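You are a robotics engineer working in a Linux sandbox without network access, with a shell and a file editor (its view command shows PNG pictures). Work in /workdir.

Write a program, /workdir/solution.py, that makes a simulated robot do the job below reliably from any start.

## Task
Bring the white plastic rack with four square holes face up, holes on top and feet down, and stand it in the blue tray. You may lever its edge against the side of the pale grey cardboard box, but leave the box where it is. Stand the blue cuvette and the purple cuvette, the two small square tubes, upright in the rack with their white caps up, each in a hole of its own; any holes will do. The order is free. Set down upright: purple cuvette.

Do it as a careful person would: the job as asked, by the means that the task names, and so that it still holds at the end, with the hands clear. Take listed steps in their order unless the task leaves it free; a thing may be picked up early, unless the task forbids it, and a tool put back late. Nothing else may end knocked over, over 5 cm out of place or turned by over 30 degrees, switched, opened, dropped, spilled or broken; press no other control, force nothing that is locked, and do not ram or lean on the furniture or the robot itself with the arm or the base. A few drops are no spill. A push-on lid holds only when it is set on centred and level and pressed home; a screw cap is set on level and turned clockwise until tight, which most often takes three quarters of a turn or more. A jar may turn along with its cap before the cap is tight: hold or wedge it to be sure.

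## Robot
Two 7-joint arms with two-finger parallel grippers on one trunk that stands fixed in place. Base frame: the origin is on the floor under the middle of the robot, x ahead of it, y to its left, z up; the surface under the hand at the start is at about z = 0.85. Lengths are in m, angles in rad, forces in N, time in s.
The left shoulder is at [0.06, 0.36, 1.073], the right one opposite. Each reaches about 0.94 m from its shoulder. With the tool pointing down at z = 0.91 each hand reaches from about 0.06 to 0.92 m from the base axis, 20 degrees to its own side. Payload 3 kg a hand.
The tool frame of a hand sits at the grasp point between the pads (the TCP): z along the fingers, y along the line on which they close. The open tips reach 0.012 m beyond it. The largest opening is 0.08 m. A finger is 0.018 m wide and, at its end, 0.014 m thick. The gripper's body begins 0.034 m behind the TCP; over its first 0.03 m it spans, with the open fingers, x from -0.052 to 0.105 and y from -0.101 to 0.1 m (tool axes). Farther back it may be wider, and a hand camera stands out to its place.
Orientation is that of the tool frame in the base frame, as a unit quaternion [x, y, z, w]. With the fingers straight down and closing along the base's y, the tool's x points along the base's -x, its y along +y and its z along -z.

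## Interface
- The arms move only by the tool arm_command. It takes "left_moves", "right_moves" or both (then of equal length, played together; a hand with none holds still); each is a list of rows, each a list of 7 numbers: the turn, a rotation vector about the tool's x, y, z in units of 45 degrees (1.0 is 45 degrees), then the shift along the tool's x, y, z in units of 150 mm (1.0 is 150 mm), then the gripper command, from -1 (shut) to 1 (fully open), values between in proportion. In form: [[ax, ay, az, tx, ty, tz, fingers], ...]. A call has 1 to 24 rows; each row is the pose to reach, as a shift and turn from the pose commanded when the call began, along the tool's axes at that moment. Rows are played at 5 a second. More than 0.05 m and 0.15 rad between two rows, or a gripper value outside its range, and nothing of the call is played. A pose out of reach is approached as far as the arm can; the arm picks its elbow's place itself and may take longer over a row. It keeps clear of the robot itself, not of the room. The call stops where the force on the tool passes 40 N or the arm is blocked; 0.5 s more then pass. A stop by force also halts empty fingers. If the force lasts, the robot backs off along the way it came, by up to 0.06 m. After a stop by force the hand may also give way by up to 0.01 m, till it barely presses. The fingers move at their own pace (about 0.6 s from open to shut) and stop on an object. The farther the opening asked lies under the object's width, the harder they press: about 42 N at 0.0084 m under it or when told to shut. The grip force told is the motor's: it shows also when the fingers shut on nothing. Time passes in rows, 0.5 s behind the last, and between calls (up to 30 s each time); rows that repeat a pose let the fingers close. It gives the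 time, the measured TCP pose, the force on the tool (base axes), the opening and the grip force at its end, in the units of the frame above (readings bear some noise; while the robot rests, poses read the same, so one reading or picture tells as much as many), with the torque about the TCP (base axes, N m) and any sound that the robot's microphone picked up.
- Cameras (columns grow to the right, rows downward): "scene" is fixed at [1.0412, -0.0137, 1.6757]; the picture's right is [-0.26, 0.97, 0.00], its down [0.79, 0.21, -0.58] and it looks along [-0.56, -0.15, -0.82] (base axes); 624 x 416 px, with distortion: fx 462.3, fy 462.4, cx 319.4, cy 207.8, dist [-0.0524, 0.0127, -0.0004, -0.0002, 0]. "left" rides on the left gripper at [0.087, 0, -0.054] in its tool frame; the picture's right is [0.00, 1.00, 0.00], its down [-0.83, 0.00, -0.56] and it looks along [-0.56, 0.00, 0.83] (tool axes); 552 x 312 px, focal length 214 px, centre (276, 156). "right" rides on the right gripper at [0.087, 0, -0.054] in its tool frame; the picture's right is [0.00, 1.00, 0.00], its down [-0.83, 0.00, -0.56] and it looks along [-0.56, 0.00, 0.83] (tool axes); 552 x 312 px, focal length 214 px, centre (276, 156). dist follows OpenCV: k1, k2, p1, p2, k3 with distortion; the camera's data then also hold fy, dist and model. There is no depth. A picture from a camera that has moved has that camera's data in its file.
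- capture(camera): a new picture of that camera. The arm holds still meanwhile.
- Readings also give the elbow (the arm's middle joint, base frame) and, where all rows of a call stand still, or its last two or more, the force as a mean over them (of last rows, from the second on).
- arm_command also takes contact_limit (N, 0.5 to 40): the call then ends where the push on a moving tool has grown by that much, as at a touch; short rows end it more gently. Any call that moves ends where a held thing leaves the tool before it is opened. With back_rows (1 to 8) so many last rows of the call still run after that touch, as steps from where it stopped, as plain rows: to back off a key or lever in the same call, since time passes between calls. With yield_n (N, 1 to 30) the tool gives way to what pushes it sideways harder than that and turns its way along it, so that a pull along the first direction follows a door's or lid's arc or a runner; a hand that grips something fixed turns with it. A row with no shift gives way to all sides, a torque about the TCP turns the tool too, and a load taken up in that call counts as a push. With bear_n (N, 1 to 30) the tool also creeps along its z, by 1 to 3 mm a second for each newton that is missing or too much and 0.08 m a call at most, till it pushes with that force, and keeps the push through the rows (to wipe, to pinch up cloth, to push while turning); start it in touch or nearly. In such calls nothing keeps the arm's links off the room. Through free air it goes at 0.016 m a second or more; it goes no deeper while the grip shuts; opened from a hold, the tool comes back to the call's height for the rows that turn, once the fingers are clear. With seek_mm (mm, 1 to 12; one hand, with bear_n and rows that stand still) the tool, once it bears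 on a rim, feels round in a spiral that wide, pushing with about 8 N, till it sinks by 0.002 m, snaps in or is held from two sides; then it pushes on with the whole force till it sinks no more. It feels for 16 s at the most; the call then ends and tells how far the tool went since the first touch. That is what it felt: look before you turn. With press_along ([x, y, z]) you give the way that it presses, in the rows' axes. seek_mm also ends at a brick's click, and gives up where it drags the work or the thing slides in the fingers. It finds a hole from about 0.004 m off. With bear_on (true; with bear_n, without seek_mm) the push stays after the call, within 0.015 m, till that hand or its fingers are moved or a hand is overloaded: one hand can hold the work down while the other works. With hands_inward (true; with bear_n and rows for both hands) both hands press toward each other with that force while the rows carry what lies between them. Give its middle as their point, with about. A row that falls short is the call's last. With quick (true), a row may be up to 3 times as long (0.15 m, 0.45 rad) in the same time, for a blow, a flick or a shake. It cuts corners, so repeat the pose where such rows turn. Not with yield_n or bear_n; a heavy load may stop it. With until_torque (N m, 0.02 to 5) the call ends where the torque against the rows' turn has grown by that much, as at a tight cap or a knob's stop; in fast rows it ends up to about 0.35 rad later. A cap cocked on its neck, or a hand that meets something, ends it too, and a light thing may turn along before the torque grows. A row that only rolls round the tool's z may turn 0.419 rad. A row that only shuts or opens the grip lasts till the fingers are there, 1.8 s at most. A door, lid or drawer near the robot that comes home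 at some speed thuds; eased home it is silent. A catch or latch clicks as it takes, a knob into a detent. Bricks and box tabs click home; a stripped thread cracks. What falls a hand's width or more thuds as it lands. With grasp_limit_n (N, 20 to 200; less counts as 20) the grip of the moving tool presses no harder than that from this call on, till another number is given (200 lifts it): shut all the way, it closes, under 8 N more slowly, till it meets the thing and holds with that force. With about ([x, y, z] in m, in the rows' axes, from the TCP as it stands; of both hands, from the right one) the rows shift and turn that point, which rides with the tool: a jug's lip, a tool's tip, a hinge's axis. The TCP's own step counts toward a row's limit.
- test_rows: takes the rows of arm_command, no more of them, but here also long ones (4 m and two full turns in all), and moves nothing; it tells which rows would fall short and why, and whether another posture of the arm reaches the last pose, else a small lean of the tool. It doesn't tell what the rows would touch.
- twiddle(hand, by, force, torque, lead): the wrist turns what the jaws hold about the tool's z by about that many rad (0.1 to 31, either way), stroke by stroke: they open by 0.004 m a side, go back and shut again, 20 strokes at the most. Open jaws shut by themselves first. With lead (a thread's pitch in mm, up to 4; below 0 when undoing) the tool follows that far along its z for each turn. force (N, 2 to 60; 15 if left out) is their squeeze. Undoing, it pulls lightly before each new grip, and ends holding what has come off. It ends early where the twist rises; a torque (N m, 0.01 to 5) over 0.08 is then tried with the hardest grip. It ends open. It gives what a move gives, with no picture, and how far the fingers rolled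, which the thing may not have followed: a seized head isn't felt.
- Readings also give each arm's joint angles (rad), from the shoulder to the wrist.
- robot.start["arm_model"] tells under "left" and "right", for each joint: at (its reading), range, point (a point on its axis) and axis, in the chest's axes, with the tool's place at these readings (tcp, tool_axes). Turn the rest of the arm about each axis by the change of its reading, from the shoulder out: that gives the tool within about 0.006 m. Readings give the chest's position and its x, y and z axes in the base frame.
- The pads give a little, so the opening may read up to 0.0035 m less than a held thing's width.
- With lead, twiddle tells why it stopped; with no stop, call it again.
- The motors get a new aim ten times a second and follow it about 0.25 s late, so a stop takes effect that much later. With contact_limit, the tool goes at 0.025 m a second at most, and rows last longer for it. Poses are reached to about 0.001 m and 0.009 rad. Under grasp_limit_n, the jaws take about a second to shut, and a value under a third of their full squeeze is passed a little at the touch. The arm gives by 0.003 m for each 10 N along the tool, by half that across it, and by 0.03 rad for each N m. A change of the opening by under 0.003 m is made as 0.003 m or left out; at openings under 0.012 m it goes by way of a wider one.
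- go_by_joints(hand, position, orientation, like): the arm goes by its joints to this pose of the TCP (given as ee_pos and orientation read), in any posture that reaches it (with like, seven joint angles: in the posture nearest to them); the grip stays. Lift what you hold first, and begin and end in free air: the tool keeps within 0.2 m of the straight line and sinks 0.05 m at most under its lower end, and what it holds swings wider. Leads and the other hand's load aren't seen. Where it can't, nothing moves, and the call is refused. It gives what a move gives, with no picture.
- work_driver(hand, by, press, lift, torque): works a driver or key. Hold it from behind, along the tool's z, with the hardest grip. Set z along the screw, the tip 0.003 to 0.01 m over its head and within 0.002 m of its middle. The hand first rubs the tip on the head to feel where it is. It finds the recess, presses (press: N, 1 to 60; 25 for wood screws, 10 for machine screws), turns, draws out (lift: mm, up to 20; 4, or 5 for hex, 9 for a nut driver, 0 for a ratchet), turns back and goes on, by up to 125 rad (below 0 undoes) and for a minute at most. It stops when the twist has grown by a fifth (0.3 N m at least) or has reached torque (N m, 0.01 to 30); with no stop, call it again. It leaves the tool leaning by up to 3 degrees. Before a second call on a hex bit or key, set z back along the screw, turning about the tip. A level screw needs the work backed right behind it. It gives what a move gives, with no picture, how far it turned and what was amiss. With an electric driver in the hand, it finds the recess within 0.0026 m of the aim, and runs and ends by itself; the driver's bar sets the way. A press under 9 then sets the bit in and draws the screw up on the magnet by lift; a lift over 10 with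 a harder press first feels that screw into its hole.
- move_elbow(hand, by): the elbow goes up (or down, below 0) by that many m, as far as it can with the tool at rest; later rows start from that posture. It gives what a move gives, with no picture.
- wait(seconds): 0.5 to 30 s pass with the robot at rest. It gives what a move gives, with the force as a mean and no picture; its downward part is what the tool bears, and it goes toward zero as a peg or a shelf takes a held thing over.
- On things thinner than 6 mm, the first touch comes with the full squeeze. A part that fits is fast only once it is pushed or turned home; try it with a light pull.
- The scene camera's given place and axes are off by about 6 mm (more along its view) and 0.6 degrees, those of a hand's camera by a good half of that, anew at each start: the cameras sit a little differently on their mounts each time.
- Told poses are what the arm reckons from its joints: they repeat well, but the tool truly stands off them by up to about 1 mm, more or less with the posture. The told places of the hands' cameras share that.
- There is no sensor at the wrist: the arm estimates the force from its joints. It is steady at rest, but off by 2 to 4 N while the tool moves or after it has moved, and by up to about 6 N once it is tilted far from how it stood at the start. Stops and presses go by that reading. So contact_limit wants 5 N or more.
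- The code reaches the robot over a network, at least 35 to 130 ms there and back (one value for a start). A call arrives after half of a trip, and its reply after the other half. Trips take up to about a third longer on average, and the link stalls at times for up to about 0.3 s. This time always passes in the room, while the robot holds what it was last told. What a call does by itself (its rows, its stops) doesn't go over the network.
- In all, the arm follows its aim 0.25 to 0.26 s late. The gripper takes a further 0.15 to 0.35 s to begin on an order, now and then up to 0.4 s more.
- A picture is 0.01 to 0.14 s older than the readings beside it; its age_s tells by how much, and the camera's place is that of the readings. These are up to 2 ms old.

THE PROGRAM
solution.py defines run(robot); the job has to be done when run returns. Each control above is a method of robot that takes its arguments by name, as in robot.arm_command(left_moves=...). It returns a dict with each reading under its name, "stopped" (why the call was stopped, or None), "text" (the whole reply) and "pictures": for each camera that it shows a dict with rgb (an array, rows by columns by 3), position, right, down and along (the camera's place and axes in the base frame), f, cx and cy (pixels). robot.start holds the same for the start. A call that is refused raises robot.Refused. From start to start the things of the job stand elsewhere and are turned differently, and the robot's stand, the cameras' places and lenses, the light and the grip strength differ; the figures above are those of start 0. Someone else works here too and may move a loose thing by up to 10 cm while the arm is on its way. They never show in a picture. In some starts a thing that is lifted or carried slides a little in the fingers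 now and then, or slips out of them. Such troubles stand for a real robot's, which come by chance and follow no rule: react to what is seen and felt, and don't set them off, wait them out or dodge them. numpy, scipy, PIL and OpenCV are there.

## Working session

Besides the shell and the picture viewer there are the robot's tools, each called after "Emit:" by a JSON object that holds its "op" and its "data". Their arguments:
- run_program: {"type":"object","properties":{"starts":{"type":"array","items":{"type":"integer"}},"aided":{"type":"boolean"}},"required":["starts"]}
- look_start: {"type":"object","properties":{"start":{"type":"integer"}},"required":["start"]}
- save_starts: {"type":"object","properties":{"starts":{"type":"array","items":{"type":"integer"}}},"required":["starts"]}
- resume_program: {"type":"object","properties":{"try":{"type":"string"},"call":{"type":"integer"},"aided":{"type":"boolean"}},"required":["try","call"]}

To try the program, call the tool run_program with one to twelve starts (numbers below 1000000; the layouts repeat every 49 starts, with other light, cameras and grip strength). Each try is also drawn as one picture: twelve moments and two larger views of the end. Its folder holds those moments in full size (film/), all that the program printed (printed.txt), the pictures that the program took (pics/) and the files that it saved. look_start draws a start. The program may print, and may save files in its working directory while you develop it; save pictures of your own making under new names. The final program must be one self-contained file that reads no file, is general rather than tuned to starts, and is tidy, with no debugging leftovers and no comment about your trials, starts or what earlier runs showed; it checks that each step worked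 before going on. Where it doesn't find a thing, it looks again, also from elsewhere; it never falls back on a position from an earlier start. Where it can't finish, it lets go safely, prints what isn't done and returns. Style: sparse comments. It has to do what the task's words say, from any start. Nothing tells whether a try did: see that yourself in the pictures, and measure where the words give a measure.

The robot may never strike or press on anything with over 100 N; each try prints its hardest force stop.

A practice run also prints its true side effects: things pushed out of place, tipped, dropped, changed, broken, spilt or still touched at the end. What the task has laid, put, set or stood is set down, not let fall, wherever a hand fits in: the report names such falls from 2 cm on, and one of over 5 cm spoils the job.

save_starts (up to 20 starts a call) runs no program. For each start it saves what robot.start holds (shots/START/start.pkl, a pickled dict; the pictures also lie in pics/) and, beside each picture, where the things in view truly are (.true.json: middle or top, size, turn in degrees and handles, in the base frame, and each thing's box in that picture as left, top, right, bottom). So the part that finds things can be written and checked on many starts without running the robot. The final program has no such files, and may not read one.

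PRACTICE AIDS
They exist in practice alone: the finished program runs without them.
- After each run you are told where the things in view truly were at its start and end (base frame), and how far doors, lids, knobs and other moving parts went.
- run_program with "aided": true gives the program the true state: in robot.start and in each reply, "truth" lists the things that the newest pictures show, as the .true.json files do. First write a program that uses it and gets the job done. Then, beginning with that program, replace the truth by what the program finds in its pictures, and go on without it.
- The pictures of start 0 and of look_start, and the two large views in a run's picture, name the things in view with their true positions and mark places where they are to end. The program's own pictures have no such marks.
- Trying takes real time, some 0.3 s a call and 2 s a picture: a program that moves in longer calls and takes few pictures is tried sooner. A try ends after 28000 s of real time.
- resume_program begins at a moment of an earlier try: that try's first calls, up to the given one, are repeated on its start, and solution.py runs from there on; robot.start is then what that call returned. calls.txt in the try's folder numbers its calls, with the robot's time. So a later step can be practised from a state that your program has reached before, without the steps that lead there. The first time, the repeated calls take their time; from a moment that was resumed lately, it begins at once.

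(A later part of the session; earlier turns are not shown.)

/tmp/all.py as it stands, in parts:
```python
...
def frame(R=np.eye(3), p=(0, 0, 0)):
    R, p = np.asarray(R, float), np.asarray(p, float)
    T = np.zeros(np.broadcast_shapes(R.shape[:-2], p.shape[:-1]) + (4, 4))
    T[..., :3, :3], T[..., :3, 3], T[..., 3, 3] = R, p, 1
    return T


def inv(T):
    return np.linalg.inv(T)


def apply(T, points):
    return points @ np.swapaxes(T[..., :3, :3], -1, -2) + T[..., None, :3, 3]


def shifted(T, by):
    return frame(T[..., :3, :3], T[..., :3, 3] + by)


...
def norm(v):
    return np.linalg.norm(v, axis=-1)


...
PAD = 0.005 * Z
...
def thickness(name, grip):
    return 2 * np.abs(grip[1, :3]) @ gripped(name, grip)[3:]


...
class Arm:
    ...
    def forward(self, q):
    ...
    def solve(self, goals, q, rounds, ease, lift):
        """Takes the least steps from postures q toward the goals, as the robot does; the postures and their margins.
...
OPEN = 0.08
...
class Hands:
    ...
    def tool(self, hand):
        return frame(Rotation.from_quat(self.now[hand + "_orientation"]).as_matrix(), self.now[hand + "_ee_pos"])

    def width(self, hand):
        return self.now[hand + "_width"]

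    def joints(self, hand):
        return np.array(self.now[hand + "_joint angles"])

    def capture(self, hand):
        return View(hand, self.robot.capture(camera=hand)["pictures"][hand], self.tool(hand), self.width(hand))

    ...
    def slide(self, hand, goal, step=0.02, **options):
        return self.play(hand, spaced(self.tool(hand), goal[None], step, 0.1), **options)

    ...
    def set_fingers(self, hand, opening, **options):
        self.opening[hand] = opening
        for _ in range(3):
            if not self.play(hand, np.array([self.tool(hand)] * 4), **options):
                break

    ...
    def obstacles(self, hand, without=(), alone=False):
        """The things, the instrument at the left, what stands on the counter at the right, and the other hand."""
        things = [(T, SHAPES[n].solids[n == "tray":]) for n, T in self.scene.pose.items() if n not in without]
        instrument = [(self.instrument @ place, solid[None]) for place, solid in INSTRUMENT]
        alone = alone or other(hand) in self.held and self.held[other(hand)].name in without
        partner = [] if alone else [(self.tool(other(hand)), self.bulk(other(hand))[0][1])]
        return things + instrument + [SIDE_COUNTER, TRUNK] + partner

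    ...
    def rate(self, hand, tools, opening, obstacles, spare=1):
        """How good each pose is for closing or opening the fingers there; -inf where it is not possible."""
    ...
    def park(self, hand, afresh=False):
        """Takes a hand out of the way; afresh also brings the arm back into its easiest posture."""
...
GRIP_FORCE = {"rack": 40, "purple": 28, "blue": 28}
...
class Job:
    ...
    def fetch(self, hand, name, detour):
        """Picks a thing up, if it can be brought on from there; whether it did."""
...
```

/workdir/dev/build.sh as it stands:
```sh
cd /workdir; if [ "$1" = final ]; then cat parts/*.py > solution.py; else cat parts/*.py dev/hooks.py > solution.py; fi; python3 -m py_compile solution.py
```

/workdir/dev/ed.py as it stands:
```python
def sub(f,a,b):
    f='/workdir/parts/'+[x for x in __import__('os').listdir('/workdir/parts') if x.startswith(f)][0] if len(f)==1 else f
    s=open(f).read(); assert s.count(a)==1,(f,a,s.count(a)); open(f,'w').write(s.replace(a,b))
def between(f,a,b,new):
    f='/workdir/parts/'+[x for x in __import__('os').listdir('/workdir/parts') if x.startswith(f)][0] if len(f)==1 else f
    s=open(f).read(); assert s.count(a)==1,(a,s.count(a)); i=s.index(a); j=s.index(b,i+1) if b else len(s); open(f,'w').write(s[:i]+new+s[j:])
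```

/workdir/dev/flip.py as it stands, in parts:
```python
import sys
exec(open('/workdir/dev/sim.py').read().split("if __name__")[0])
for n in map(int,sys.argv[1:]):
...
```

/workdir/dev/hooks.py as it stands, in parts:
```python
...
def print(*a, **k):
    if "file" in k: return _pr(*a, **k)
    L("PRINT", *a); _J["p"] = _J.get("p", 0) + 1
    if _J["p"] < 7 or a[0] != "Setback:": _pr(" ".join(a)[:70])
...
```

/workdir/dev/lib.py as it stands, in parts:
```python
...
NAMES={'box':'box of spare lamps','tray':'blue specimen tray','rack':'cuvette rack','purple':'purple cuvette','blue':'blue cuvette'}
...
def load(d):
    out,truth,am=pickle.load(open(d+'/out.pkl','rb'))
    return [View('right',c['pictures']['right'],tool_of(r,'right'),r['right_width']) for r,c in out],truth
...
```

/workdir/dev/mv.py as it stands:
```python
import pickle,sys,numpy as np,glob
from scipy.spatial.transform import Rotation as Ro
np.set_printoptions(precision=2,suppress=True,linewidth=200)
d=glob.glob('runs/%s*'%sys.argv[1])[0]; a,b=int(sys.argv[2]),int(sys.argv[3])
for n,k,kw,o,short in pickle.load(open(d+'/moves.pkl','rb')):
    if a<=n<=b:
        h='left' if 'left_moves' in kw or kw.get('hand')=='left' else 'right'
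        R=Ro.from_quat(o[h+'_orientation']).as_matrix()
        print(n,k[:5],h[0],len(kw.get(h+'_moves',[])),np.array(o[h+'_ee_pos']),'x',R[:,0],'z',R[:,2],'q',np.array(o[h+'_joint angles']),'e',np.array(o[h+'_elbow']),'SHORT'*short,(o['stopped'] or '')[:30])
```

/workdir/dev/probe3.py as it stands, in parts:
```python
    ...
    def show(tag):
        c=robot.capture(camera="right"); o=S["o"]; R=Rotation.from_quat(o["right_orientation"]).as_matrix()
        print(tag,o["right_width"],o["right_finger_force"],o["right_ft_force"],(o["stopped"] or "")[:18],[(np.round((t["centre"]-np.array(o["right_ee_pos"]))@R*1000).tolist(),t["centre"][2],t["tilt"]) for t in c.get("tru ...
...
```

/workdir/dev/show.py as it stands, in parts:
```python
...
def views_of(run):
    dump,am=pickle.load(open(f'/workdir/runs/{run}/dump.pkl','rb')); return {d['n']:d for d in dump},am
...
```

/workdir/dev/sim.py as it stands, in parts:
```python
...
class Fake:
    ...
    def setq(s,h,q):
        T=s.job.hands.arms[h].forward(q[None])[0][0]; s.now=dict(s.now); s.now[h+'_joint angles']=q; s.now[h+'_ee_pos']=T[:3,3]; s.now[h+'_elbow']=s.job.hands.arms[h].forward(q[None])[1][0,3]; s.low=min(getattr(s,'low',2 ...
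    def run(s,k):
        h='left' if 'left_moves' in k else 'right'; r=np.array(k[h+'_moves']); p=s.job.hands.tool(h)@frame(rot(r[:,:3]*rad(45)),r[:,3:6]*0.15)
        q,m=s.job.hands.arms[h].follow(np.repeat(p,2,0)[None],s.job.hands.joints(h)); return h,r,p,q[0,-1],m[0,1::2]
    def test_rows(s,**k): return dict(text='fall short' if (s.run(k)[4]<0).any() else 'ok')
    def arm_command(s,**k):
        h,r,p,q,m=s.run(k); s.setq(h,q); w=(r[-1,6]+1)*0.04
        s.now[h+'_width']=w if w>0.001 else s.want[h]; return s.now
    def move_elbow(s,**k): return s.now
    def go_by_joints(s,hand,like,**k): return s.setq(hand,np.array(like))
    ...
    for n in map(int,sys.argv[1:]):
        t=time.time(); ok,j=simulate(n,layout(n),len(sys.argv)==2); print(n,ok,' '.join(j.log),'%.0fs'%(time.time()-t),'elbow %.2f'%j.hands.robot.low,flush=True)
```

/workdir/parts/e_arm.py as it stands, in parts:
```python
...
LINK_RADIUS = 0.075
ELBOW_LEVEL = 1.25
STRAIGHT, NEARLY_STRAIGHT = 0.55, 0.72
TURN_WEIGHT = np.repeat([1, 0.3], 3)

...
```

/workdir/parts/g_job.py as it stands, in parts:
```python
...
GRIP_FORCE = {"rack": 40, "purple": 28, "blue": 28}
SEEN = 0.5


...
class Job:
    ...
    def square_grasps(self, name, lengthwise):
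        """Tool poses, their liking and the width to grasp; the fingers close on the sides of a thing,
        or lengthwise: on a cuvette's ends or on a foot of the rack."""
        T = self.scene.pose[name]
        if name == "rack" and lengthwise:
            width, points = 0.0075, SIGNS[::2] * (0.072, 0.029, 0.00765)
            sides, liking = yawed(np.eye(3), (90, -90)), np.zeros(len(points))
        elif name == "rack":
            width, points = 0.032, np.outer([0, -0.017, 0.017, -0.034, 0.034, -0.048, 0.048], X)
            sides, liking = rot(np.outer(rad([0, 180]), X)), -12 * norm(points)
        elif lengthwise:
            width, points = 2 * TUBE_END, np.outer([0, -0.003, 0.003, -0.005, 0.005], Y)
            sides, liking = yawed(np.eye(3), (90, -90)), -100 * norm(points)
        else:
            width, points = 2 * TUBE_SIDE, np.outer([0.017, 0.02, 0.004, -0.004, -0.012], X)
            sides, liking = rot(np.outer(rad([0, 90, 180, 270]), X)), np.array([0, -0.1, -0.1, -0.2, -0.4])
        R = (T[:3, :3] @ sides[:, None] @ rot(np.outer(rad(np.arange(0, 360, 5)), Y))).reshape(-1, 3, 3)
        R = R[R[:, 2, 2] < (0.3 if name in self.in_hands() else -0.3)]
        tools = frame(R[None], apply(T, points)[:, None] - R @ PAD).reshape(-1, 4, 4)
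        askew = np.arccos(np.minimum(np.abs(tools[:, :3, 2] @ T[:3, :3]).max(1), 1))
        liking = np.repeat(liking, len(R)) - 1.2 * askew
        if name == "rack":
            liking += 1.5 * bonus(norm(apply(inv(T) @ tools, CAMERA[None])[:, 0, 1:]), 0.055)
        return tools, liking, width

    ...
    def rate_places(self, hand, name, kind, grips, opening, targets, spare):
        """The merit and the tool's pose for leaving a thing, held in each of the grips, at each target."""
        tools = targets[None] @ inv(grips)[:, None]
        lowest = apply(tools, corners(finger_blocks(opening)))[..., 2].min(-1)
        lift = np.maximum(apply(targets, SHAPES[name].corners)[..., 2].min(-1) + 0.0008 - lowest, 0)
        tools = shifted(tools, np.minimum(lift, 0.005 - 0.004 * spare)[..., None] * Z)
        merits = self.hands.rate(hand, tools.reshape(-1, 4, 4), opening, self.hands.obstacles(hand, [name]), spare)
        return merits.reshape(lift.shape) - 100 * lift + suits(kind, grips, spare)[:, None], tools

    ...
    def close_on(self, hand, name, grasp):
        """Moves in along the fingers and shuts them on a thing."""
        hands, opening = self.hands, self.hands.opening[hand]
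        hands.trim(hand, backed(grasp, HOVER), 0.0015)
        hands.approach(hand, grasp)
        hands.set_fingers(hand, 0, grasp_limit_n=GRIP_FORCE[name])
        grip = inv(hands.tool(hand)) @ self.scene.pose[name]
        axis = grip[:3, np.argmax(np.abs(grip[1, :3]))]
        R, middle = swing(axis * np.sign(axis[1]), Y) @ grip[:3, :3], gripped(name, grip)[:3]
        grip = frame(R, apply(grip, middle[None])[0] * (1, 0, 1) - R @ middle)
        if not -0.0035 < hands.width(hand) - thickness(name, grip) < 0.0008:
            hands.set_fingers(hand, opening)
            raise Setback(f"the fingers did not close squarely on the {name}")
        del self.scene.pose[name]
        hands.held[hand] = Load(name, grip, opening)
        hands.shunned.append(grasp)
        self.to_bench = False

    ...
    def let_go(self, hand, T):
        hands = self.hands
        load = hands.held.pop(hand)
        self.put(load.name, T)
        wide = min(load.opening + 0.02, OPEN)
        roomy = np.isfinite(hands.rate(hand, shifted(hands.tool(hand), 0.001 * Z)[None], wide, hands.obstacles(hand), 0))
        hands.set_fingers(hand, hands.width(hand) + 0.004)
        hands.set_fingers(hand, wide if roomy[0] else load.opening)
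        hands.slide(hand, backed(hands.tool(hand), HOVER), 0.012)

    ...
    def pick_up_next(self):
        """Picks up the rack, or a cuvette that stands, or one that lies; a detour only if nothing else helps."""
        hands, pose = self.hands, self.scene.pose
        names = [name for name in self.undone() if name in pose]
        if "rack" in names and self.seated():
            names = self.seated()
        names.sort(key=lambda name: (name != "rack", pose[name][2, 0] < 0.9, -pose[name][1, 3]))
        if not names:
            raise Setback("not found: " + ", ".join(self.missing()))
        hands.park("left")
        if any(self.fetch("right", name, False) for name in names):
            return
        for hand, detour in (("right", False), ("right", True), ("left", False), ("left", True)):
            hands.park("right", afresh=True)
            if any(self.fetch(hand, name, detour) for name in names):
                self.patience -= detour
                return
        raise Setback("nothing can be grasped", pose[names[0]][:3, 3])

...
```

View /tmp/a.png

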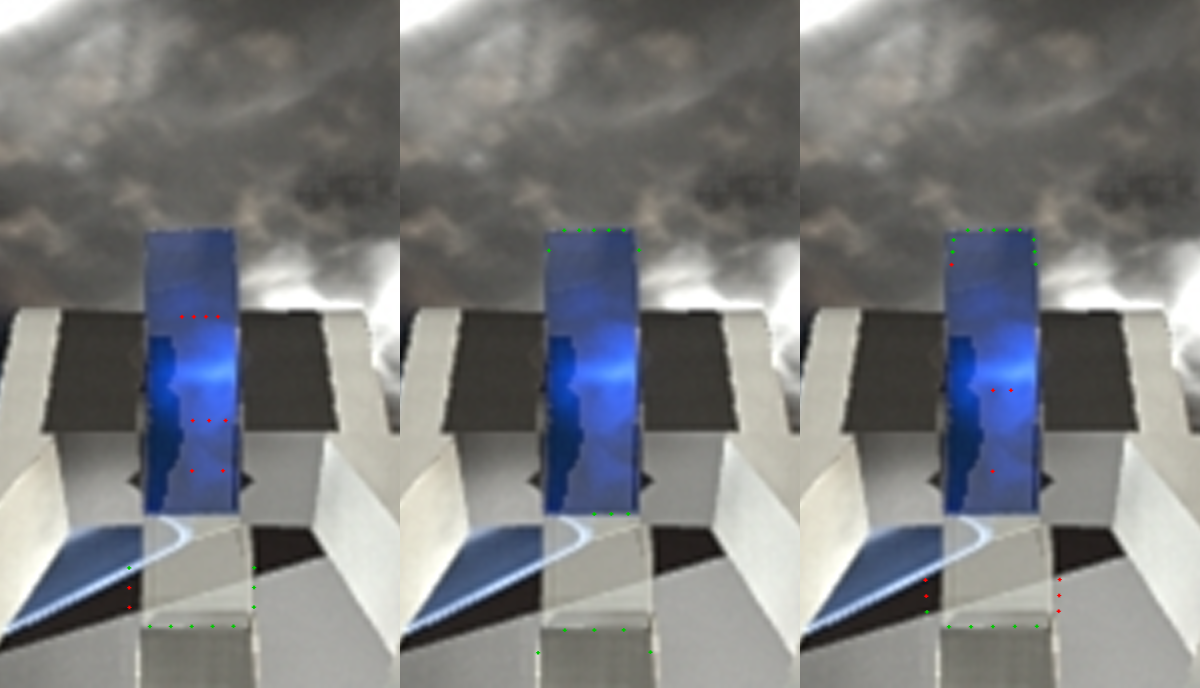

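```bash
cd /workdir; python3 dev/mv.py 021_start12 60 80; python3 - <<'E'
import pickle,numpy as np
np.set_printoptions(precision=4,suppress=True,linewidth=200)
for n,k,kw,o,short in pickle.load(open('/workdir/runs/021_start12/moves.pkl','rb')):
    if 67<=n<=76: print(n,o['right_ee_pos'],o['right_orientation'],o['right_width'],np.array(kw['right_moves'][-1]) if 'right_moves' in kw else kw)
E
```

```text
61 arm_c r 24 [ 0.54 -0.2   0.9 ] x [0.13 0.23 0.96] z [ 0.48  0.84 -0.26] q [ 2.29 -0.38 -2.24  2.53  1.95  0.88  0.23] e [ 0.22 -0.44  1.35]  stopped in row 21 (right hand)
62 arm_c r 4 [ 0.54 -0.2   0.9 ] x [0.13 0.23 0.97] z [ 0.48  0.84 -0.26] q [ 2.29 -0.38 -2.24  2.53  1.95  0.88  0.23] e [ 0.22 -0.44  1.35]  
63 arm_c r 4 [ 0.54 -0.2   0.9 ] x [0.13 0.23 0.97] z [ 0.48  0.84 -0.26] q [ 2.29 -0.38 -2.24  2.53  1.95  0.88  0.23] e [ 0.22 -0.44  1.35]  
64 arm_c r 5 [ 0.51 -0.24  0.91] x [0.13 0.23 0.96] z [ 0.48  0.84 -0.26] q [ 2.14 -0.22 -2.21  2.64  1.85  1.01  0.31] e [ 0.18 -0.42  1.37]  
67 arm_c r 19 [ 0.53 -0.22  0.97] x [-0.76 -0.03  0.65] z [-0.65 -0.02 -0.76] q [ 2.53 -0.59 -2.16  1.82 -0.2   1.67  0.48] e [ 0.27 -0.43  1.31]  
68 arm_c r 14 [ 0.54 -0.2   0.97] x [ 0.18 -0.95  0.24] z [ 0.04 -0.24 -0.97] q [ 2.08 -0.45 -1.62  2.26 -0.78  1.09 -0.83] e [ 0.2  -0.44  1.36]  
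69 arm_c r 8 [ 0.54 -0.19  0.94] x [ 0.87 -0.5  -0.  ] z [-0.  0. -1.] q [ 2.05 -0.77 -1.64  2.27 -0.92  1.05 -1.65] e [ 0.24 -0.52  1.3 ]  
71 arm_c r 1 [ 0.54 -0.19  0.94] x [ 0.85 -0.52  0.01] z [ 0.01 -0.   -1.  ] q [ 2.04 -0.77 -1.63  2.28 -0.94  1.04 -1.61] e [ 0.23 -0.52  1.3 ]  
72 arm_c r 11 [ 0.54 -0.19  0.89] x [ 0.85 -0.52 -0.01] z [-0.01  0.   -1.  ] q [ 2.15 -0.81 -1.8   2.28 -1.03  0.96 -1.57] e [ 0.26 -0.52  1.28]  
73 arm_c r 1 [ 0.54 -0.19  0.88] x [ 0.85 -0.53  0.  ] z [ 0. -0. -1.] q [ 2.15 -0.8  -1.8   2.29 -1.03  0.96 -1.56] e [ 0.26 -0.52  1.28]  
74 arm_c r 1 [ 0.54 -0.19  0.88] x [ 0.85 -0.52 -0.  ] z [-0. -0. -1.] q [ 2.15 -0.81 -1.8   2.28 -1.03  0.96 -1.57] e [ 0.26 -0.52  1.28]  
75 arm_c r 4 [ 0.54 -0.19  0.89] x [ 0.85 -0.52 -0.  ] z [-0. -0. -1.] q [ 2.15 -0.81 -1.8   2.28 -1.03  0.96 -1.57] e [ 0.26 -0.52  1.28]  
76 arm_c r 5 [ 0.54 -0.19  0.92] x [ 0.85 -0.52 -0.  ] z [-0. -0. -1.] q [ 2.09 -0.78 -1.7   2.28 -0.96  1.02 -1.6 ] e [ 0.24 -0.52  1.29]  
79 arm_c r 10 [ 0.53 -0.03  0.95] x [0.95 0.2  0.22] z [ 0.22  0.04 -0.98] q [ 2.43 -0.79 -1.7   2.18 -1.17  0.98 -1.97] e [ 0.29 -0.45  1.29]  
67 [0.5252, -0.2197, 0.9698] [-0.015, 0.937, -0.004, -0.349] 0.0303 [ 2.3149 -0.4385 -1.4512  0.4172  0.0012  0.0804 -0.23  ]
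68 [0.5361, -0.1996, 0.9699] [0.764, -0.634, 0.092, 0.078] 0.0303 [ 1.0142 -0.4382 -1.9586 -0.055   0.1306 -0.049  -0.23  ]
69 [0.5409, -0.1896, 0.9402] [0.966, -0.258, -0.002, 0.0] 0.0303 [ 0.136  -0.2868 -1.1009 -0.1035 -0.0475  0.1795 -0.23  ]
71 [0.5398, -0.1894, 0.9398] [0.963, -0.27, 0.003, 0.0] 0.0303 [ 0.0003  0.0052  0.0343 -0.006   0.0019  0.0004 -0.23  ]
72 [0.5397, -0.1894, 0.8851] [0.963, -0.27, -0.003, -0.001] 0.0303 [-0.0032 -0.007   0.0028 -0.001   0.0003  0.3644 -0.23  ]
73 [0.5394, -0.1898, 0.8849] [0.962, -0.273, 0.002, 0.002] 0.0303 [-0.0015  0.0084  0.0028  0.0017 -0.0007 -0.0003 -0.23  ]
74 [0.5405, -0.1897, 0.8849] [0.963, -0.27, -0.002, 0.002] 0.0303 [ 0.0024 -0.0059 -0.0053  0.002  -0.004  -0.0016 -0.23  ]
75 [0.5407, -0.1894, 0.8853] [0.963, -0.271, -0.002, 0.002] 0.0109 [ 0. -0.  0.  0.  0.  0. -1.]
76 [0.5404, -0.1894, 0.9204] [0.963, -0.271, -0.002, 0.002] 0.0105 [ 0.     -0.     -0.     -0.0006  0.0012 -0.2333 -1.    ]
```

```bash
cd /workdir; sed -n 8,24p runs/021_start3/log.txt | cut -c1-270; python3 dev/mv.py 021_start3 30 44;  python3 - <<'E'
import pickle,numpy as np
np.set_printoptions(precision=4,suppress=True,linewidth=200)
for n,k,kw,o,short in pickle.load(open('/workdir/runs/021_start3/moves.pkl','rb')):
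    if 34<=n<=44: print(n,o['right_ee_pos'],o['right_width'],o['right_ft_force'],o['stopped'])
E
ls runs/021_start3/ runs/021_start3/film
```

```text
  30.7 c022 plan_pick right rack at (697.6 -200.5 923.3|x 0.42 -0.00 0.91 z -0.91 0.00 0.42) tool (693.8 -200.5 926.5|x -0.64 0.00 -0.77 z 0.77 0.00 -0.64) grip (0.0 0.0 5.0|x -0.97 -0.00 -0.26 z 0.26 0.00 -0.97) open 0.050 
  34.9 c024 refit rack d[1.6 0.3 0.1] r[-0.3  0.1 -0.4] q0.91/127 ERR[ 1.2 -0.2  0.4] tilt65 
  35.8 c026    arm_command right {'contact_limit': 9} z0.9260 e1.31 w0.0499 0.1 [-0.5, -1.8, 1.5] []
  40.4 c029    arm_command right {'grasp_limit_n': 40} z0.9259 e1.31 w0.0320 33.2 [0.2, -0.6, 2.1] []
  43.8 c031 in_hand rack (-0.4 0.3 4.7|x -0.96 -0.00 -0.26 z 0.26 0.00 -0.96) d[-0.   0.3  0.3] r[ 0.  -0.5  0.2] q0.76/74 ERR[ 1.4 -0.8  0.7] tilt65 [1.5s]
  43.8 c032 plan_place right tray (554.7 8.1 864.0|x 1.00 -0.09 0.00 z -0.00 0.00 1.00) tool (555.5 7.7 903.6|x -0.96 0.09 0.26 z -0.26 0.02 -0.96) top 0.991 
  49.1 c034 in_hand rack (-0.2 0.4 4.9|x -0.97 -0.00 -0.25 z 0.25 0.00 -0.97) d[0.2 0.1 0.2] r[0.1 0.6 0. ] q0.85/74 ERR[ 0.6 -1.  -0.6] tilt0 
  49.1 c034 refit tray d[ 0.1  0.2 -0.4] r[-0.  -0.1  0. ] q0.94/44 ERR[-0.2 -0.7 -0.8] tilt0 
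  49.1 c035    arm_command right {'contact_limit': 9} z0.8769 e1.24 w0.0320 33.6 [-0.8, -1.2, -0.1] []
  51.9 c037 in_hand rack (-0.0 0.3 3.8|x -0.97 -0.00 -0.25 z 0.25 0.00 -0.97) d[ 0.1 -0.  -1.1] r[ 0.1  0.  -0. ] q0.87/73 ERR[ 1.4 -1.  -1.1] tilt0 
  51.9 c038    arm_command right {'contact_limit': 6} z0.8682 e1.23 w0.0320 32.7 [0.3, -0.6, 1.8] ["stopped in row 11 (right hand): the force on the tool changed by as much as was asked; the commanded pose now lies on the row's line, as far along as the tool got"]
  54.8 c038 lower -0.2 
  60.0 c042 refit rack d[-0.4 -7.  -0.6] r[-0.4 -0.2 -0.2] q0.91/128 ERR[ 0.4 -0.7 -1. ] tilt0 
  60.0 c043 plan_pick right blue at (510.4 -124.9 856.3|x 0.00 1.00 0.00 z -0.00 -0.00 1.00) tool (510.4 -103.6 865.1|x 0.00 0.97 -0.26 z 0.00 -0.26 -0.97) grip (-18.3 -0.0 14.0|x 0.97 -0.00 -0.26 z -0.26 0.00 -0.97) open 0.031 
  66.3 c046    move_elbow right {} z0.9519 e1.27 w0.0310 0.1 [-0.1, -0.7, -0.4] []
  72.4 c049    move_elbow right {} z0.9181 e1.27 w0.0310 0.0 [-0.5, -0.4, 1.1] []
  73.5 c050 refit purple d[ 0.1 -2.8  0.1] r[ 0.  -0.  -0.1] q0.22/49 ERR[ 0.4 -3.2  0.6] tilt89 
30 arm_c r 5 [ 0.64 -0.19  0.96] x [0.48 0.   0.88] z [ 0.88 -0.   -0.48] q [-0.1   0.21  0.4   2.26 -2.48  0.48 -0.55] e [ 0.2  -0.34  1.37]  
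33 arm_c r 20 [0.44 0.07 0.9 ] x [-0.02 -1.    0.  ] z [ 0. -0. -1.] q [ 0.18  0.4   0.68  2.11 -0.37  0.75 -0.46] e [ 0.23 -0.28  1.34]  
35 arm_c r 6 [0.44 0.07 0.88] x [-0.02 -1.   -0.  ] z [ 0.01 -0.   -1.  ] q [ 0.21  0.45  0.64  2.12 -0.42  0.7  -0.42] e [ 0.24 -0.27  1.33]  
36 arm_c r 1 [0.44 0.07 0.88] x [-0.01 -1.    0.  ] z [-0. -0. -1.] q [ 0.21  0.45  0.64  2.11 -0.42  0.71 -0.43] e [ 0.24 -0.27  1.33]  
37 arm_c r 1 [0.44 0.07 0.88] x [-0.02 -1.    0.01] z [ 0.   -0.01 -1.  ] q [ 0.22  0.45  0.64  2.11 -0.43  0.71 -0.41] e [ 0.24 -0.27  1.33]  
39 arm_c r 12 [0.44 0.07 0.87] x [-0.02 -1.    0.  ] z [-0. -0. -1.] q [ 0.23  0.47  0.62  2.11 -0.44  0.69 -0.41] e [ 0.25 -0.27  1.32]  stopped in row 11 (right hand)
40 arm_c r 4 [0.44 0.07 0.87] x [-0.02 -1.    0.  ] z [-0. -0. -1.] q [ 0.22  0.47  0.63  2.11 -0.44  0.69 -0.41] e [ 0.25 -0.27  1.32]  
41 arm_c r 4 [0.44 0.07 0.87] x [-0.02 -1.    0.  ] z [-0. -0. -1.] q [ 0.22  0.47  0.63  2.11 -0.44  0.69 -0.41] e [ 0.25 -0.27  1.32]  
42 arm_c r 5 [0.44 0.07 0.92] x [-0.02 -1.    0.  ] z [-0. -0. -1.] q [ 0.17  0.36  0.7   2.1  -0.33  0.79 -0.48] e [ 0.22 -0.28  1.35]  
35 [0.5554, 0.0084, 0.8769] 0.032 [-0.8, -1.2, -0.1] None
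36 [0.5563, 0.0076, 0.8776] 0.032 [-0.8, -1.4, -1.5] None
38 [0.556, 0.0077, 0.8682] 0.032 [0.3, -0.6, 1.8] stopped in row 11 (right hand): the force on the tool changed by as much as was asked; the commanded pose now lies on the row's line, as far along as the tool got
39 [0.5561, 0.0077, 0.8683] 0.036 [-0.2, -0.2, 1.6] None
40 [0.5561, 0.0076, 0.8686] 0.0699 [-0.8, -0.4, 1.7] None
41 [0.5701, 0.0057, 0.9214] 0.0701 [-0.3, -0.6, -2.3] None
44 [0.5543, -0.0198, 0.9511] 0.031 [-0.4, -1.6, 0.1] None
runs/021_start3/:
calls.txt
dump.pkl
film
film.png
log.txt
moves.pkl
pics
printed.txt
solution.py

runs/021_start3/film:
00_0s.png
01_24s.png
02_42s.png
03_60s.png
04_79s.png
05_96s.png
06_111s.png
07_133s.png
08_158s.png
09_187s.png
10_223s.png
11_260s.png
```

```bash
cd /workdir; cat > /tmp/t.py <<'E'
exec(open('/workdir/dev/show.py').read().split("if __name__")[0])
np.set_printoptions(precision=1,suppress=True,linewidth=200)
for run in sorted(glob.glob('runs/021*')):
    D,_=views_of(run[5:]); last={}
    for k,d in D.items():
        for n in ('tray','box'):
            t=(d['truth'] or {}).get(NAMES[n])
            if t:
                c=np.array(t['centre'])*1000
                if n in last and norm(c-last[n][1])>1.5: print(run,n,last[n][0],k,c-last[n][1],t['yaw'])
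                last[n]=k,c
D,_=views_of('021_start3'); d=D[37]; print((inv(d['pose']['tray'])@d['tool'])[:3]*1000)
E
OMP_NUM_THREADS=1 python3 /tmp/t.py;  python3 dev/show.py /tmp/a.png 2 021_start3 37m 42m
```

```text
runs/021_start0 tray 39 44 [1. 2. 0.] 175.0
runs/021_start3 tray 37 42 [ -1. -12.   0.] 174.0
[[  968.      1.6   251.     -1.6]
 [    1.4 -1000.      1.      0.5]
 [  251.     -0.6  -968.     20.4]]
```

View /tmp/a.png

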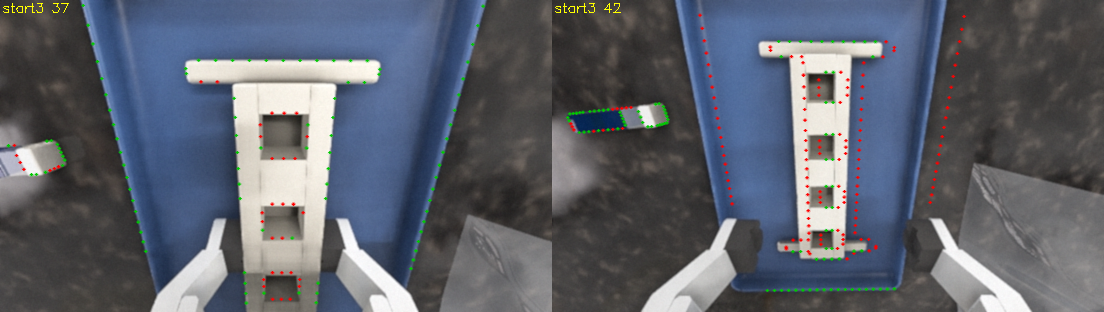

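```bash
cd /workdir; sed -n 36,44p runs/021_start3/calls.txt | cut -c1-200; grep -n "40 N" runs/021_start0/log.txt | head -2 | cut -c1-400; grep -n "plan_pick right rack\|in_hand rack" runs/021_start0/log.txt | cut -c1-250; cat > solution.py <<'E'
import numpy as np
def run(robot):
    def show(tag,o=None):
        r=robot.capture(camera="right")
        print(tag,[(t['name'][-4:],np.round(np.array(t['centre'])*1000,1).tolist()) for t in r['truth'] if t['name'] in('blue specimen tray','cuvette rack')],o and (o['right_ft_force'],o['right_width'],o['stopped']))
    show('start')
    for w in (0.036,0.05,0.06,0.07):
        show(w,robot.arm_command(right_moves=[[0,0,0,0,0,0,w/0.04-1]]*4))
    for k in range(3):
        show('up',robot.arm_command(right_moves=[[0,0,0,0,0,-0.06*i,0.75] for i in (1,2)]))
E
```

```text
36 51.9 s arm_command
37 52.0 s capture
38 54.8 s arm_command
39 56.6 s arm_command
40 58.4 s arm_command
41 60.0 s arm_command
42 60.1 s capture
43 60.7 s test_rows
44 63.5 s arm_command
21:  58.8 c041    arm_command right {} z0.8682 e1.24 w0.0320 0.0 [0.2, 0.4, -0.1] ['stops so far: 1, the hardest at 40 N', 'stopped in row 1 (right hand): the force on the tool passed its limit at 40 N (the readings are from after the stop); the commanded pose is now the measured one']
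22:  59.7 c042    arm_command right {} z0.8682 e1.24 w0.0699 0.0 [0.5, 0.4, -0.8] ['stops so far: 1, the hardest at 40 N']
8:  29.4 c022 plan_pick right rack at (697.8 -199.8 923.5|x 0.42 -0.00 0.91 z -0.91 0.00 0.42) tool (693.9 -199.8 926.7|x -0.64 0.00 -0.77 z 0.77 -0.00 -0.64) grip (-0.0 0.0 5.0|x -0.97 0.00 -0.26 z 0.26 -0.00 -0.97) open 0.050 
12:  43.1 c030 in_hand rack (0.3 0.1 4.3|x -0.97 0.00 -0.26 z 0.26 0.00 -0.97) d[ 0.4  0.1 -0.2] r[ 0.1  0.3 -0.2] q0.77/75 ERR[-0.1 -0.4 -0.5] tilt65 [1.4s]
15:  52.1 c035 in_hand rack (0.8 -0.2 5.0|x -0.97 0.01 -0.26 z 0.26 0.00 -0.97) d[ 0.5 -0.3  0.7] r[ 0.2 -0.  -0. ] q0.85/76 ERR[ 0.1  0.1 -0.8] tilt0 
18:  55.8 c039 in_hand rack (0.7 -0.4 4.8|x -0.97 0.00 -0.26 z 0.26 0.01 -0.97) d[-0.1 -0.2 -0.2] r[0.2 0.1 0.2] q0.84/76 ERR[ 0.4 -0.2 -1.1] tilt0 
```

Emit:
{"op": "resume_program", "data": {"try": "021_start3", "call": 38, "aided": true}}

```text
start 3: the program ran to its end; ended at 66 s after 15 calls; force stops 0; side effects: none; picture: runs/022_start3/film.png
truly, at the start (base frame, m): cuvette rack middle [0.698, -0.2, 0.923], turned 180.0 degrees; coupon tray top [0.555, 0.009, 0.854], turned 175.0 degrees; blue cuvette middle [0.51, -0.124, 0.856], turned -180.0 degrees; purple cuvette middle [0.53, -0.244, 0.856], turned -180.0 degrees; prism spectrometer telescope middle [0.731, 0.29, 1.041], turned to 0.0 degrees (shut 0.0, open 70.0); spectrometer cover middle [0.855, 0.297, 0.997], its own corners [[1.054, 0.551, 0.906], [0.666, 0.385, 0.854], [0.567, 0.115, 0.85], [1.15, 0.215, 0.85]], 42% lying open; blue specimen tray middle [0.555, 0.009, 0.858], turned 175.0 degrees; prism spectrometer middle [0.968, 0.305, 0.99], turned -180.0 degrees; box of spare lamps middle [0.8, -0.2,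 0.91], turned -90.0 degrees
truly, at the end (base frame, m): cuvette rack middle [0.554, 0.004, 0.864], turned 175.0 degrees; coupon tray top [0.554, -0.003, 0.854], turned 174.0 degrees; blue cuvette middle [0.51, -0.124, 0.856], turned -180.0 degrees; purple cuvette middle [0.53, -0.244, 0.856], turned -180.0 degrees; blue specimen tray middle [0.554, -0.003, 0.858], turned 174.0 degrees; box of spare lamps middle [0.8, -0.2, 0.91], turned -90.0 degrees; prism spectrometer telescope middle [0.731, 0.29, 1.041], turned to 0.0 degrees (shut 0.0, open 70.0); spectrometer cover middle [0.855, 0.297, 0.997], its own corners [[1.054, 0.551, 0.906], [0.666, 0.385, 0.854], [0.567, 0.115, 0.85], [1.15, 0.215, 0.85]], 42% lying open
truly, parts that move: prism spectrometer telescope turns from 0 (shut) to 70 (open) degrees: 0 at the start, 0 to 0 on the way, 0 at the end
start [('rack', [554.0, 9.0, 865.0]), ('tray', [555.0, 9.0, 858.0])] None
0.036 [('rack', [554.0, 8.0, 864.0]), ('tray', [555.0, 7.0, 858.0])] ([-0.5, -0.7, 1.4], 0.036, None)
0.05 [('rack', [554.0, 6.0, 864.0]), ('tray', [555.0, 3.0, 858.0])] ([-0.5, -0.2, 1.9], 0.0499, None)
0.06 [('rack', [554.0, 5.0, 864.0]), ('tray', [554.0, 0.0, 858.0])] ([-0.6, -0.3, 1.1], 0.0598, None)
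0.07 [('rack', [554.0, 4.0, 864.0]), ('tray', [554.0, -3.0, 858.0])] ([-0.4, -0.2, 0.9], 0.0699, None)
up [('rack', [554.0, 4.0, 864.0]), ('tray', [554.0, -3.0, 858.0])] ([-1.2, -1.3, -3.2], 0.0699, None)
up [('rack', [554.0, 4.0, 864.0]), ('tray', [554.0, -3.0, 858.0])] ([-1.2, 0.3, -0.6], 0.0699, None)
up [('rack', [554.0, 4.0, 864.0]), ('tray', [554.0, -3.0, 858.0])] ([-0.8, -1.2, -0.4], 0.0699, None)
```

```bash
cd /workdir; cat > /tmp/e2.py <<'E'
exec(open('dev/ed.py').read())
sub('g','''        tools = frame(R[None], apply(T, points)[:, None] - R @ PAD).reshape(-1, 4, 4)
''','''        depth = PAD + 0.002 * Z * (name == "rack" and not lengthwise)
        tools = frame(R[None], apply(T, points)[:, None] - R @ depth).reshape(-1, 4, 4)
''')
sub('g','.min(-1) + 0.0008 - lowest, 0)','.min(-1) + 0.0018 - lowest, 0)')
sub('g','''        wide = min(load.opening + 0.02, OPEN)
        roomy = np.isfinite(hands.rate(hand, shifted(hands.tool(hand), 0.001 * Z)[None], wide, hands.obstacles(hand), 0))
        hands.set_fingers(hand, hands.width(hand) + 0.004)
        hands.set_fingers(hand, wide if roomy[0] else load.opening)
''','''        wide, eased = min(load.opening + 0.02, OPEN), shifted(hands.tool(hand), 0.0015 * Z)
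        roomy = np.isfinite(hands.rate(hand, eased[None], wide, hands.obstacles(hand), 0)[0])
        hands.set_fingers(hand, hands.width(hand) + 0.004)
        hands.slide(hand, eased)
        hands.set_fingers(hand, wide if roomy else load.opening)
''')
sub('g','if not -0.0035 < hands.width(hand) - thickness(name, grip) < 0.0008:','if not -PAD_GIVE * GRIP_FORCE[name] < hands.width(hand) - thickness(name, grip) < 0.0008:')
sub('g','SEEN = 0.5\n','PAD_GIVE = 6e-5\nSEEN = 0.5\n')
sub('g','''        hands.park("left")
        if any(self.fetch("right", name, False)''','''        hands.park("left")
        if abs(hands.joints("right")[2]) > TWISTED:
            hands.park("right", afresh=True)
        if any(self.fetch("right", name, False)''')
sub('e','ELBOW_LEVEL = 1.25\n','ELBOW_LEVEL = 1.25\nTWISTED = 1.2\n')
E
python3 /tmp/e2.py; sh dev/build.sh; sed -i 's/q,m=s.job.hands.arms\[h\].follow(np.repeat(p,2,0)\[None\],s.job.hands.joints(h))/q,m=s.job.hands.arms[h].follow(np.repeat(p,2,0)[None],s.job.hands.joints(h),0)/' dev/sim.py
python3 - <<'E'
s=open('/workdir/dev/sim.py').read()
s=s.replace("    def move_elbow(s,**k): return s.now","""    def move_elbow(s,hand,by):
        a=s.job.hands.arms[hand]; q=s.job.hands.joints(hand)[None]; T=a.forward(q)[0]
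        q2,m=a.solve(T,q,25,0,3.2); q2,m=a.solve(T,q2,3,0,0)
        return s.setq(hand,q2[0]) if m[0]>=0 else s.now""")
s=s.replace("    def arm_command(s,**k):\n        h,r,p,q,m=s.run(k);","    def arm_command(s,**k):\n        h,r,p,q,m=s.run(k); s.tw=max(getattr(s,'tw',0),abs(q[2]));")
s=s.replace("'elbow %.2f'%j.hands.robot.low,","'elbow %.2f twist %.1f'%(j.hands.robot.low,j.hands.robot.tw),")
open('/workdir/dev/sim.py','w').write(s)
E
export OMP_NUM_THREADS=1; (timeout 550 python3 dev/sim.py $(seq 0 24) > /tmp/s1.txt 2>&1 &  timeout 550 python3 dev/sim.py $(seq 25 48) > /tmp/s2.txt 2>&1; wait); cat /tmp/s1.txt /tmp/s2.txt | sed 's/r://g' | cut -c1-170
```

```text
0 True rack >tray blue >bench blue >hole v3 purple >bench purple >hole v3 6s elbow 1.15 twist 2.1
1 True rack >tray blue >bench blue >hole v3 purple >bench purple >hole v3 6s elbow 1.15 twist 2.4
2 True rack >tray blue >bench blue >hole v3 purple >bench purple >hole v3 6s elbow 1.15 twist 2.4
3 True rack >tray blue >bench blue >hole v3 purple >bench purple >hole v3 6s elbow 1.15 twist 2.4
4 True rack >tray blue >bench blue >hole v3 purple >bench purple >hole v3 6s elbow 1.15 twist 2.4
5 True rack >tray blue >bench blue >hole v3 purple >bench purple >hole v3 5s elbow 1.21 twist 2.7
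6 True rack >tray blue >bench blue >hole v3 purple >bench purple >hole v3 6s elbow 1.15 twist 2.0
7 True rack >air l:rack >tray purple >bench purple >hole v3 blue >benchF blue >bench blue >hole v3 8s elbow 1.20 twist 2.4
8 True rack >tray blue >bench blue >hole v3 purple >bench purple >hole v3 5s elbow 1.26 twist 2.5
9 True rack >tray blue >bench blue >hole v3 purple >bench purple >hole v3 5s elbow 1.26 twist 2.5
10 True rack >tray blue >bench blue >hole v3 purple >bench purple >hole v3 5s elbow 1.29 twist 1.1
11 True rack >air l:rack >tray blue >bench blue >hole v3 purple >bench purple >hole v3 7s elbow 1.22 twist 2.4
12 True rack >tray blue >bench blue >hole v3 purple >bench purple >hole v3 5s elbow 1.29 twist 2.5
13 True purple >bench rack >tray purple >hole v3 blue >bench blue >hole v3 7s elbow 1.21 twist 1.9
14 True rack >tray blue >bench blue >hole v3 purple >bench purple >hole v3 6s elbow 1.26 twist 2.7
15 True rack >tray blue >bench blue >hole v3 purple >bench purple >hole v3 6s elbow 1.25 twist 2.5
16 True rack >bench rack >tray blue >bench blue >hole v3 purple >bench purple >hole v2 8s elbow 1.16 twist 1.2
17 True rack >tray blue >bench blue >hole v3 purple >bench purple >hole v3 6s elbow 1.18 twist 2.5
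18 True rack >tray blue >bench blue >hole v3 purple >bench purple >hole v3 6s elbow 1.15 twist 2.0
19 True rack >tray blue >bench blue >hole v3 purple >bench purple >hole v3 5s elbow 1.21 twist 2.7
20 True rack >tray blue >bench blue >hole v3 purple >bench purple >hole v3 5s elbow 1.22 twist 2.8
21 True rack >tray purple >bench purple >hole v3 blue >bench blue >hole v3 6s elbow 1.24 twist 2.5
22 True rack >tray blue >bench blue >hole v3 purple >bench purple >hole v3 6s elbow 1.34 twist 1.9
23 True rack >tray blue >bench blue >hole v3 purple >benchF purple >bench purple >hole v3 7s elbow 1.29 twist 2.7
24 True rack >tray blue >bench blue >hole v3 purple >bench purple >hole v3 6s elbow 1.24 twist 2.5
25 True rack >tray blue >bench blue >hole v3 purple >bench purple >hole v3 6s elbow 1.21 twist 2.5
26 True rack >air l:rack >tray blue >bench blue >hole v3 purple >bench purple >hole v3 8s elbow 1.20 twist 2.6
27 True rack >tray blue >bench blue >hole v3 purple >bench purple >hole v3 5s elbow 1.29 twist 2.7
28 True rack >tray blue >bench blue >hole v3 purple >bench purple >hole v3 6s elbow 1.15 twist 2.4
29 True rack >tray blue >bench blue >hole v3 purple >bench purple >hole v3 5s elbow 1.28 twist 2.7
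30 True rack >tray blue >bench blue >hole v3 purple >bench purple >hole v3 5s elbow 1.25 twist 2.4
31 True rack >tray blue >bench blue >hole v3 purple >bench purple >hole v3 7s elbow 1.18 twist 2.8
32 True rack >tray blue >bench blue >hole v3 purple >bench purple >hole v2 7s elbow 1.16 twist 2.6
33 True rack >tray blue >bench blue >hole v3 purple >bench purple >hole v3 6s elbow 1.15 twist 2.6
34 True rack >tray blue >bench blue >hole v3 purple >bench purple >hole v3 5s elbow 1.29 twist 2.7
35 True rack >tray blue >bench blue >hole v3 purple >bench purple >hole v3 5s elbow 1.23 twist 2.4
36 True rack >tray blue >bench blue >hole v3 purple >bench purple >hole v3 5s elbow 1.27 twist 2.7
37 True rack >tray blue >bench blue >hole v3 purple >bench purple >hole v3 5s elbow 1.24 twist 1.4
38 True rackL >air l:rack >tray purple >bench purple >hole v3 blue >bench blue >hole v3 8s elbow 1.26 twist 2.9
39 True rack >tray blue >bench blue >hole v3 purple >bench purple >hole v3 5s elbow 1.33 twist 2.0
40 True rack >tray blue >bench blue >hole v3 purple >bench purple >hole v3 6s elbow 1.27 twist 2.6
41 True rack >air l:rack >tray blue >bench blue >hole v3 purple >bench purple >hole v3 7s elbow 1.21 twist 2.1
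42 True rack >tray blue >bench blue >hole v3 purple >bench purple >hole v3 6s elbow 1.15 twist 2.5
43 True rack >tray blue >bench blue >hole v3 purple >bench purple >hole v3 5s elbow 1.28 twist 1.4
44 True rack >tray blue >bench blue >hole v3 purple >bench purple >hole v3 6s elbow 1.15 twist 2.5
45 True rack >tray blue >bench blue >hole v3 purple >bench purple >hole v3 7s elbow 1.17 twist 2.6
46 True rack >tray blue >bench blue >hole v3 purple >bench purple >hole v3 5s elbow 1.29 twist 2.6
47 True rack >tray blue >bench blue >hole v3 purple >bench purple >hole v3 5s elbow 1.21 twist 2.5
48 True rack >tray blue >bench blue >hole v3 purple >bench purple >hole v3 6s elbow 1.15 twist 2.4
```

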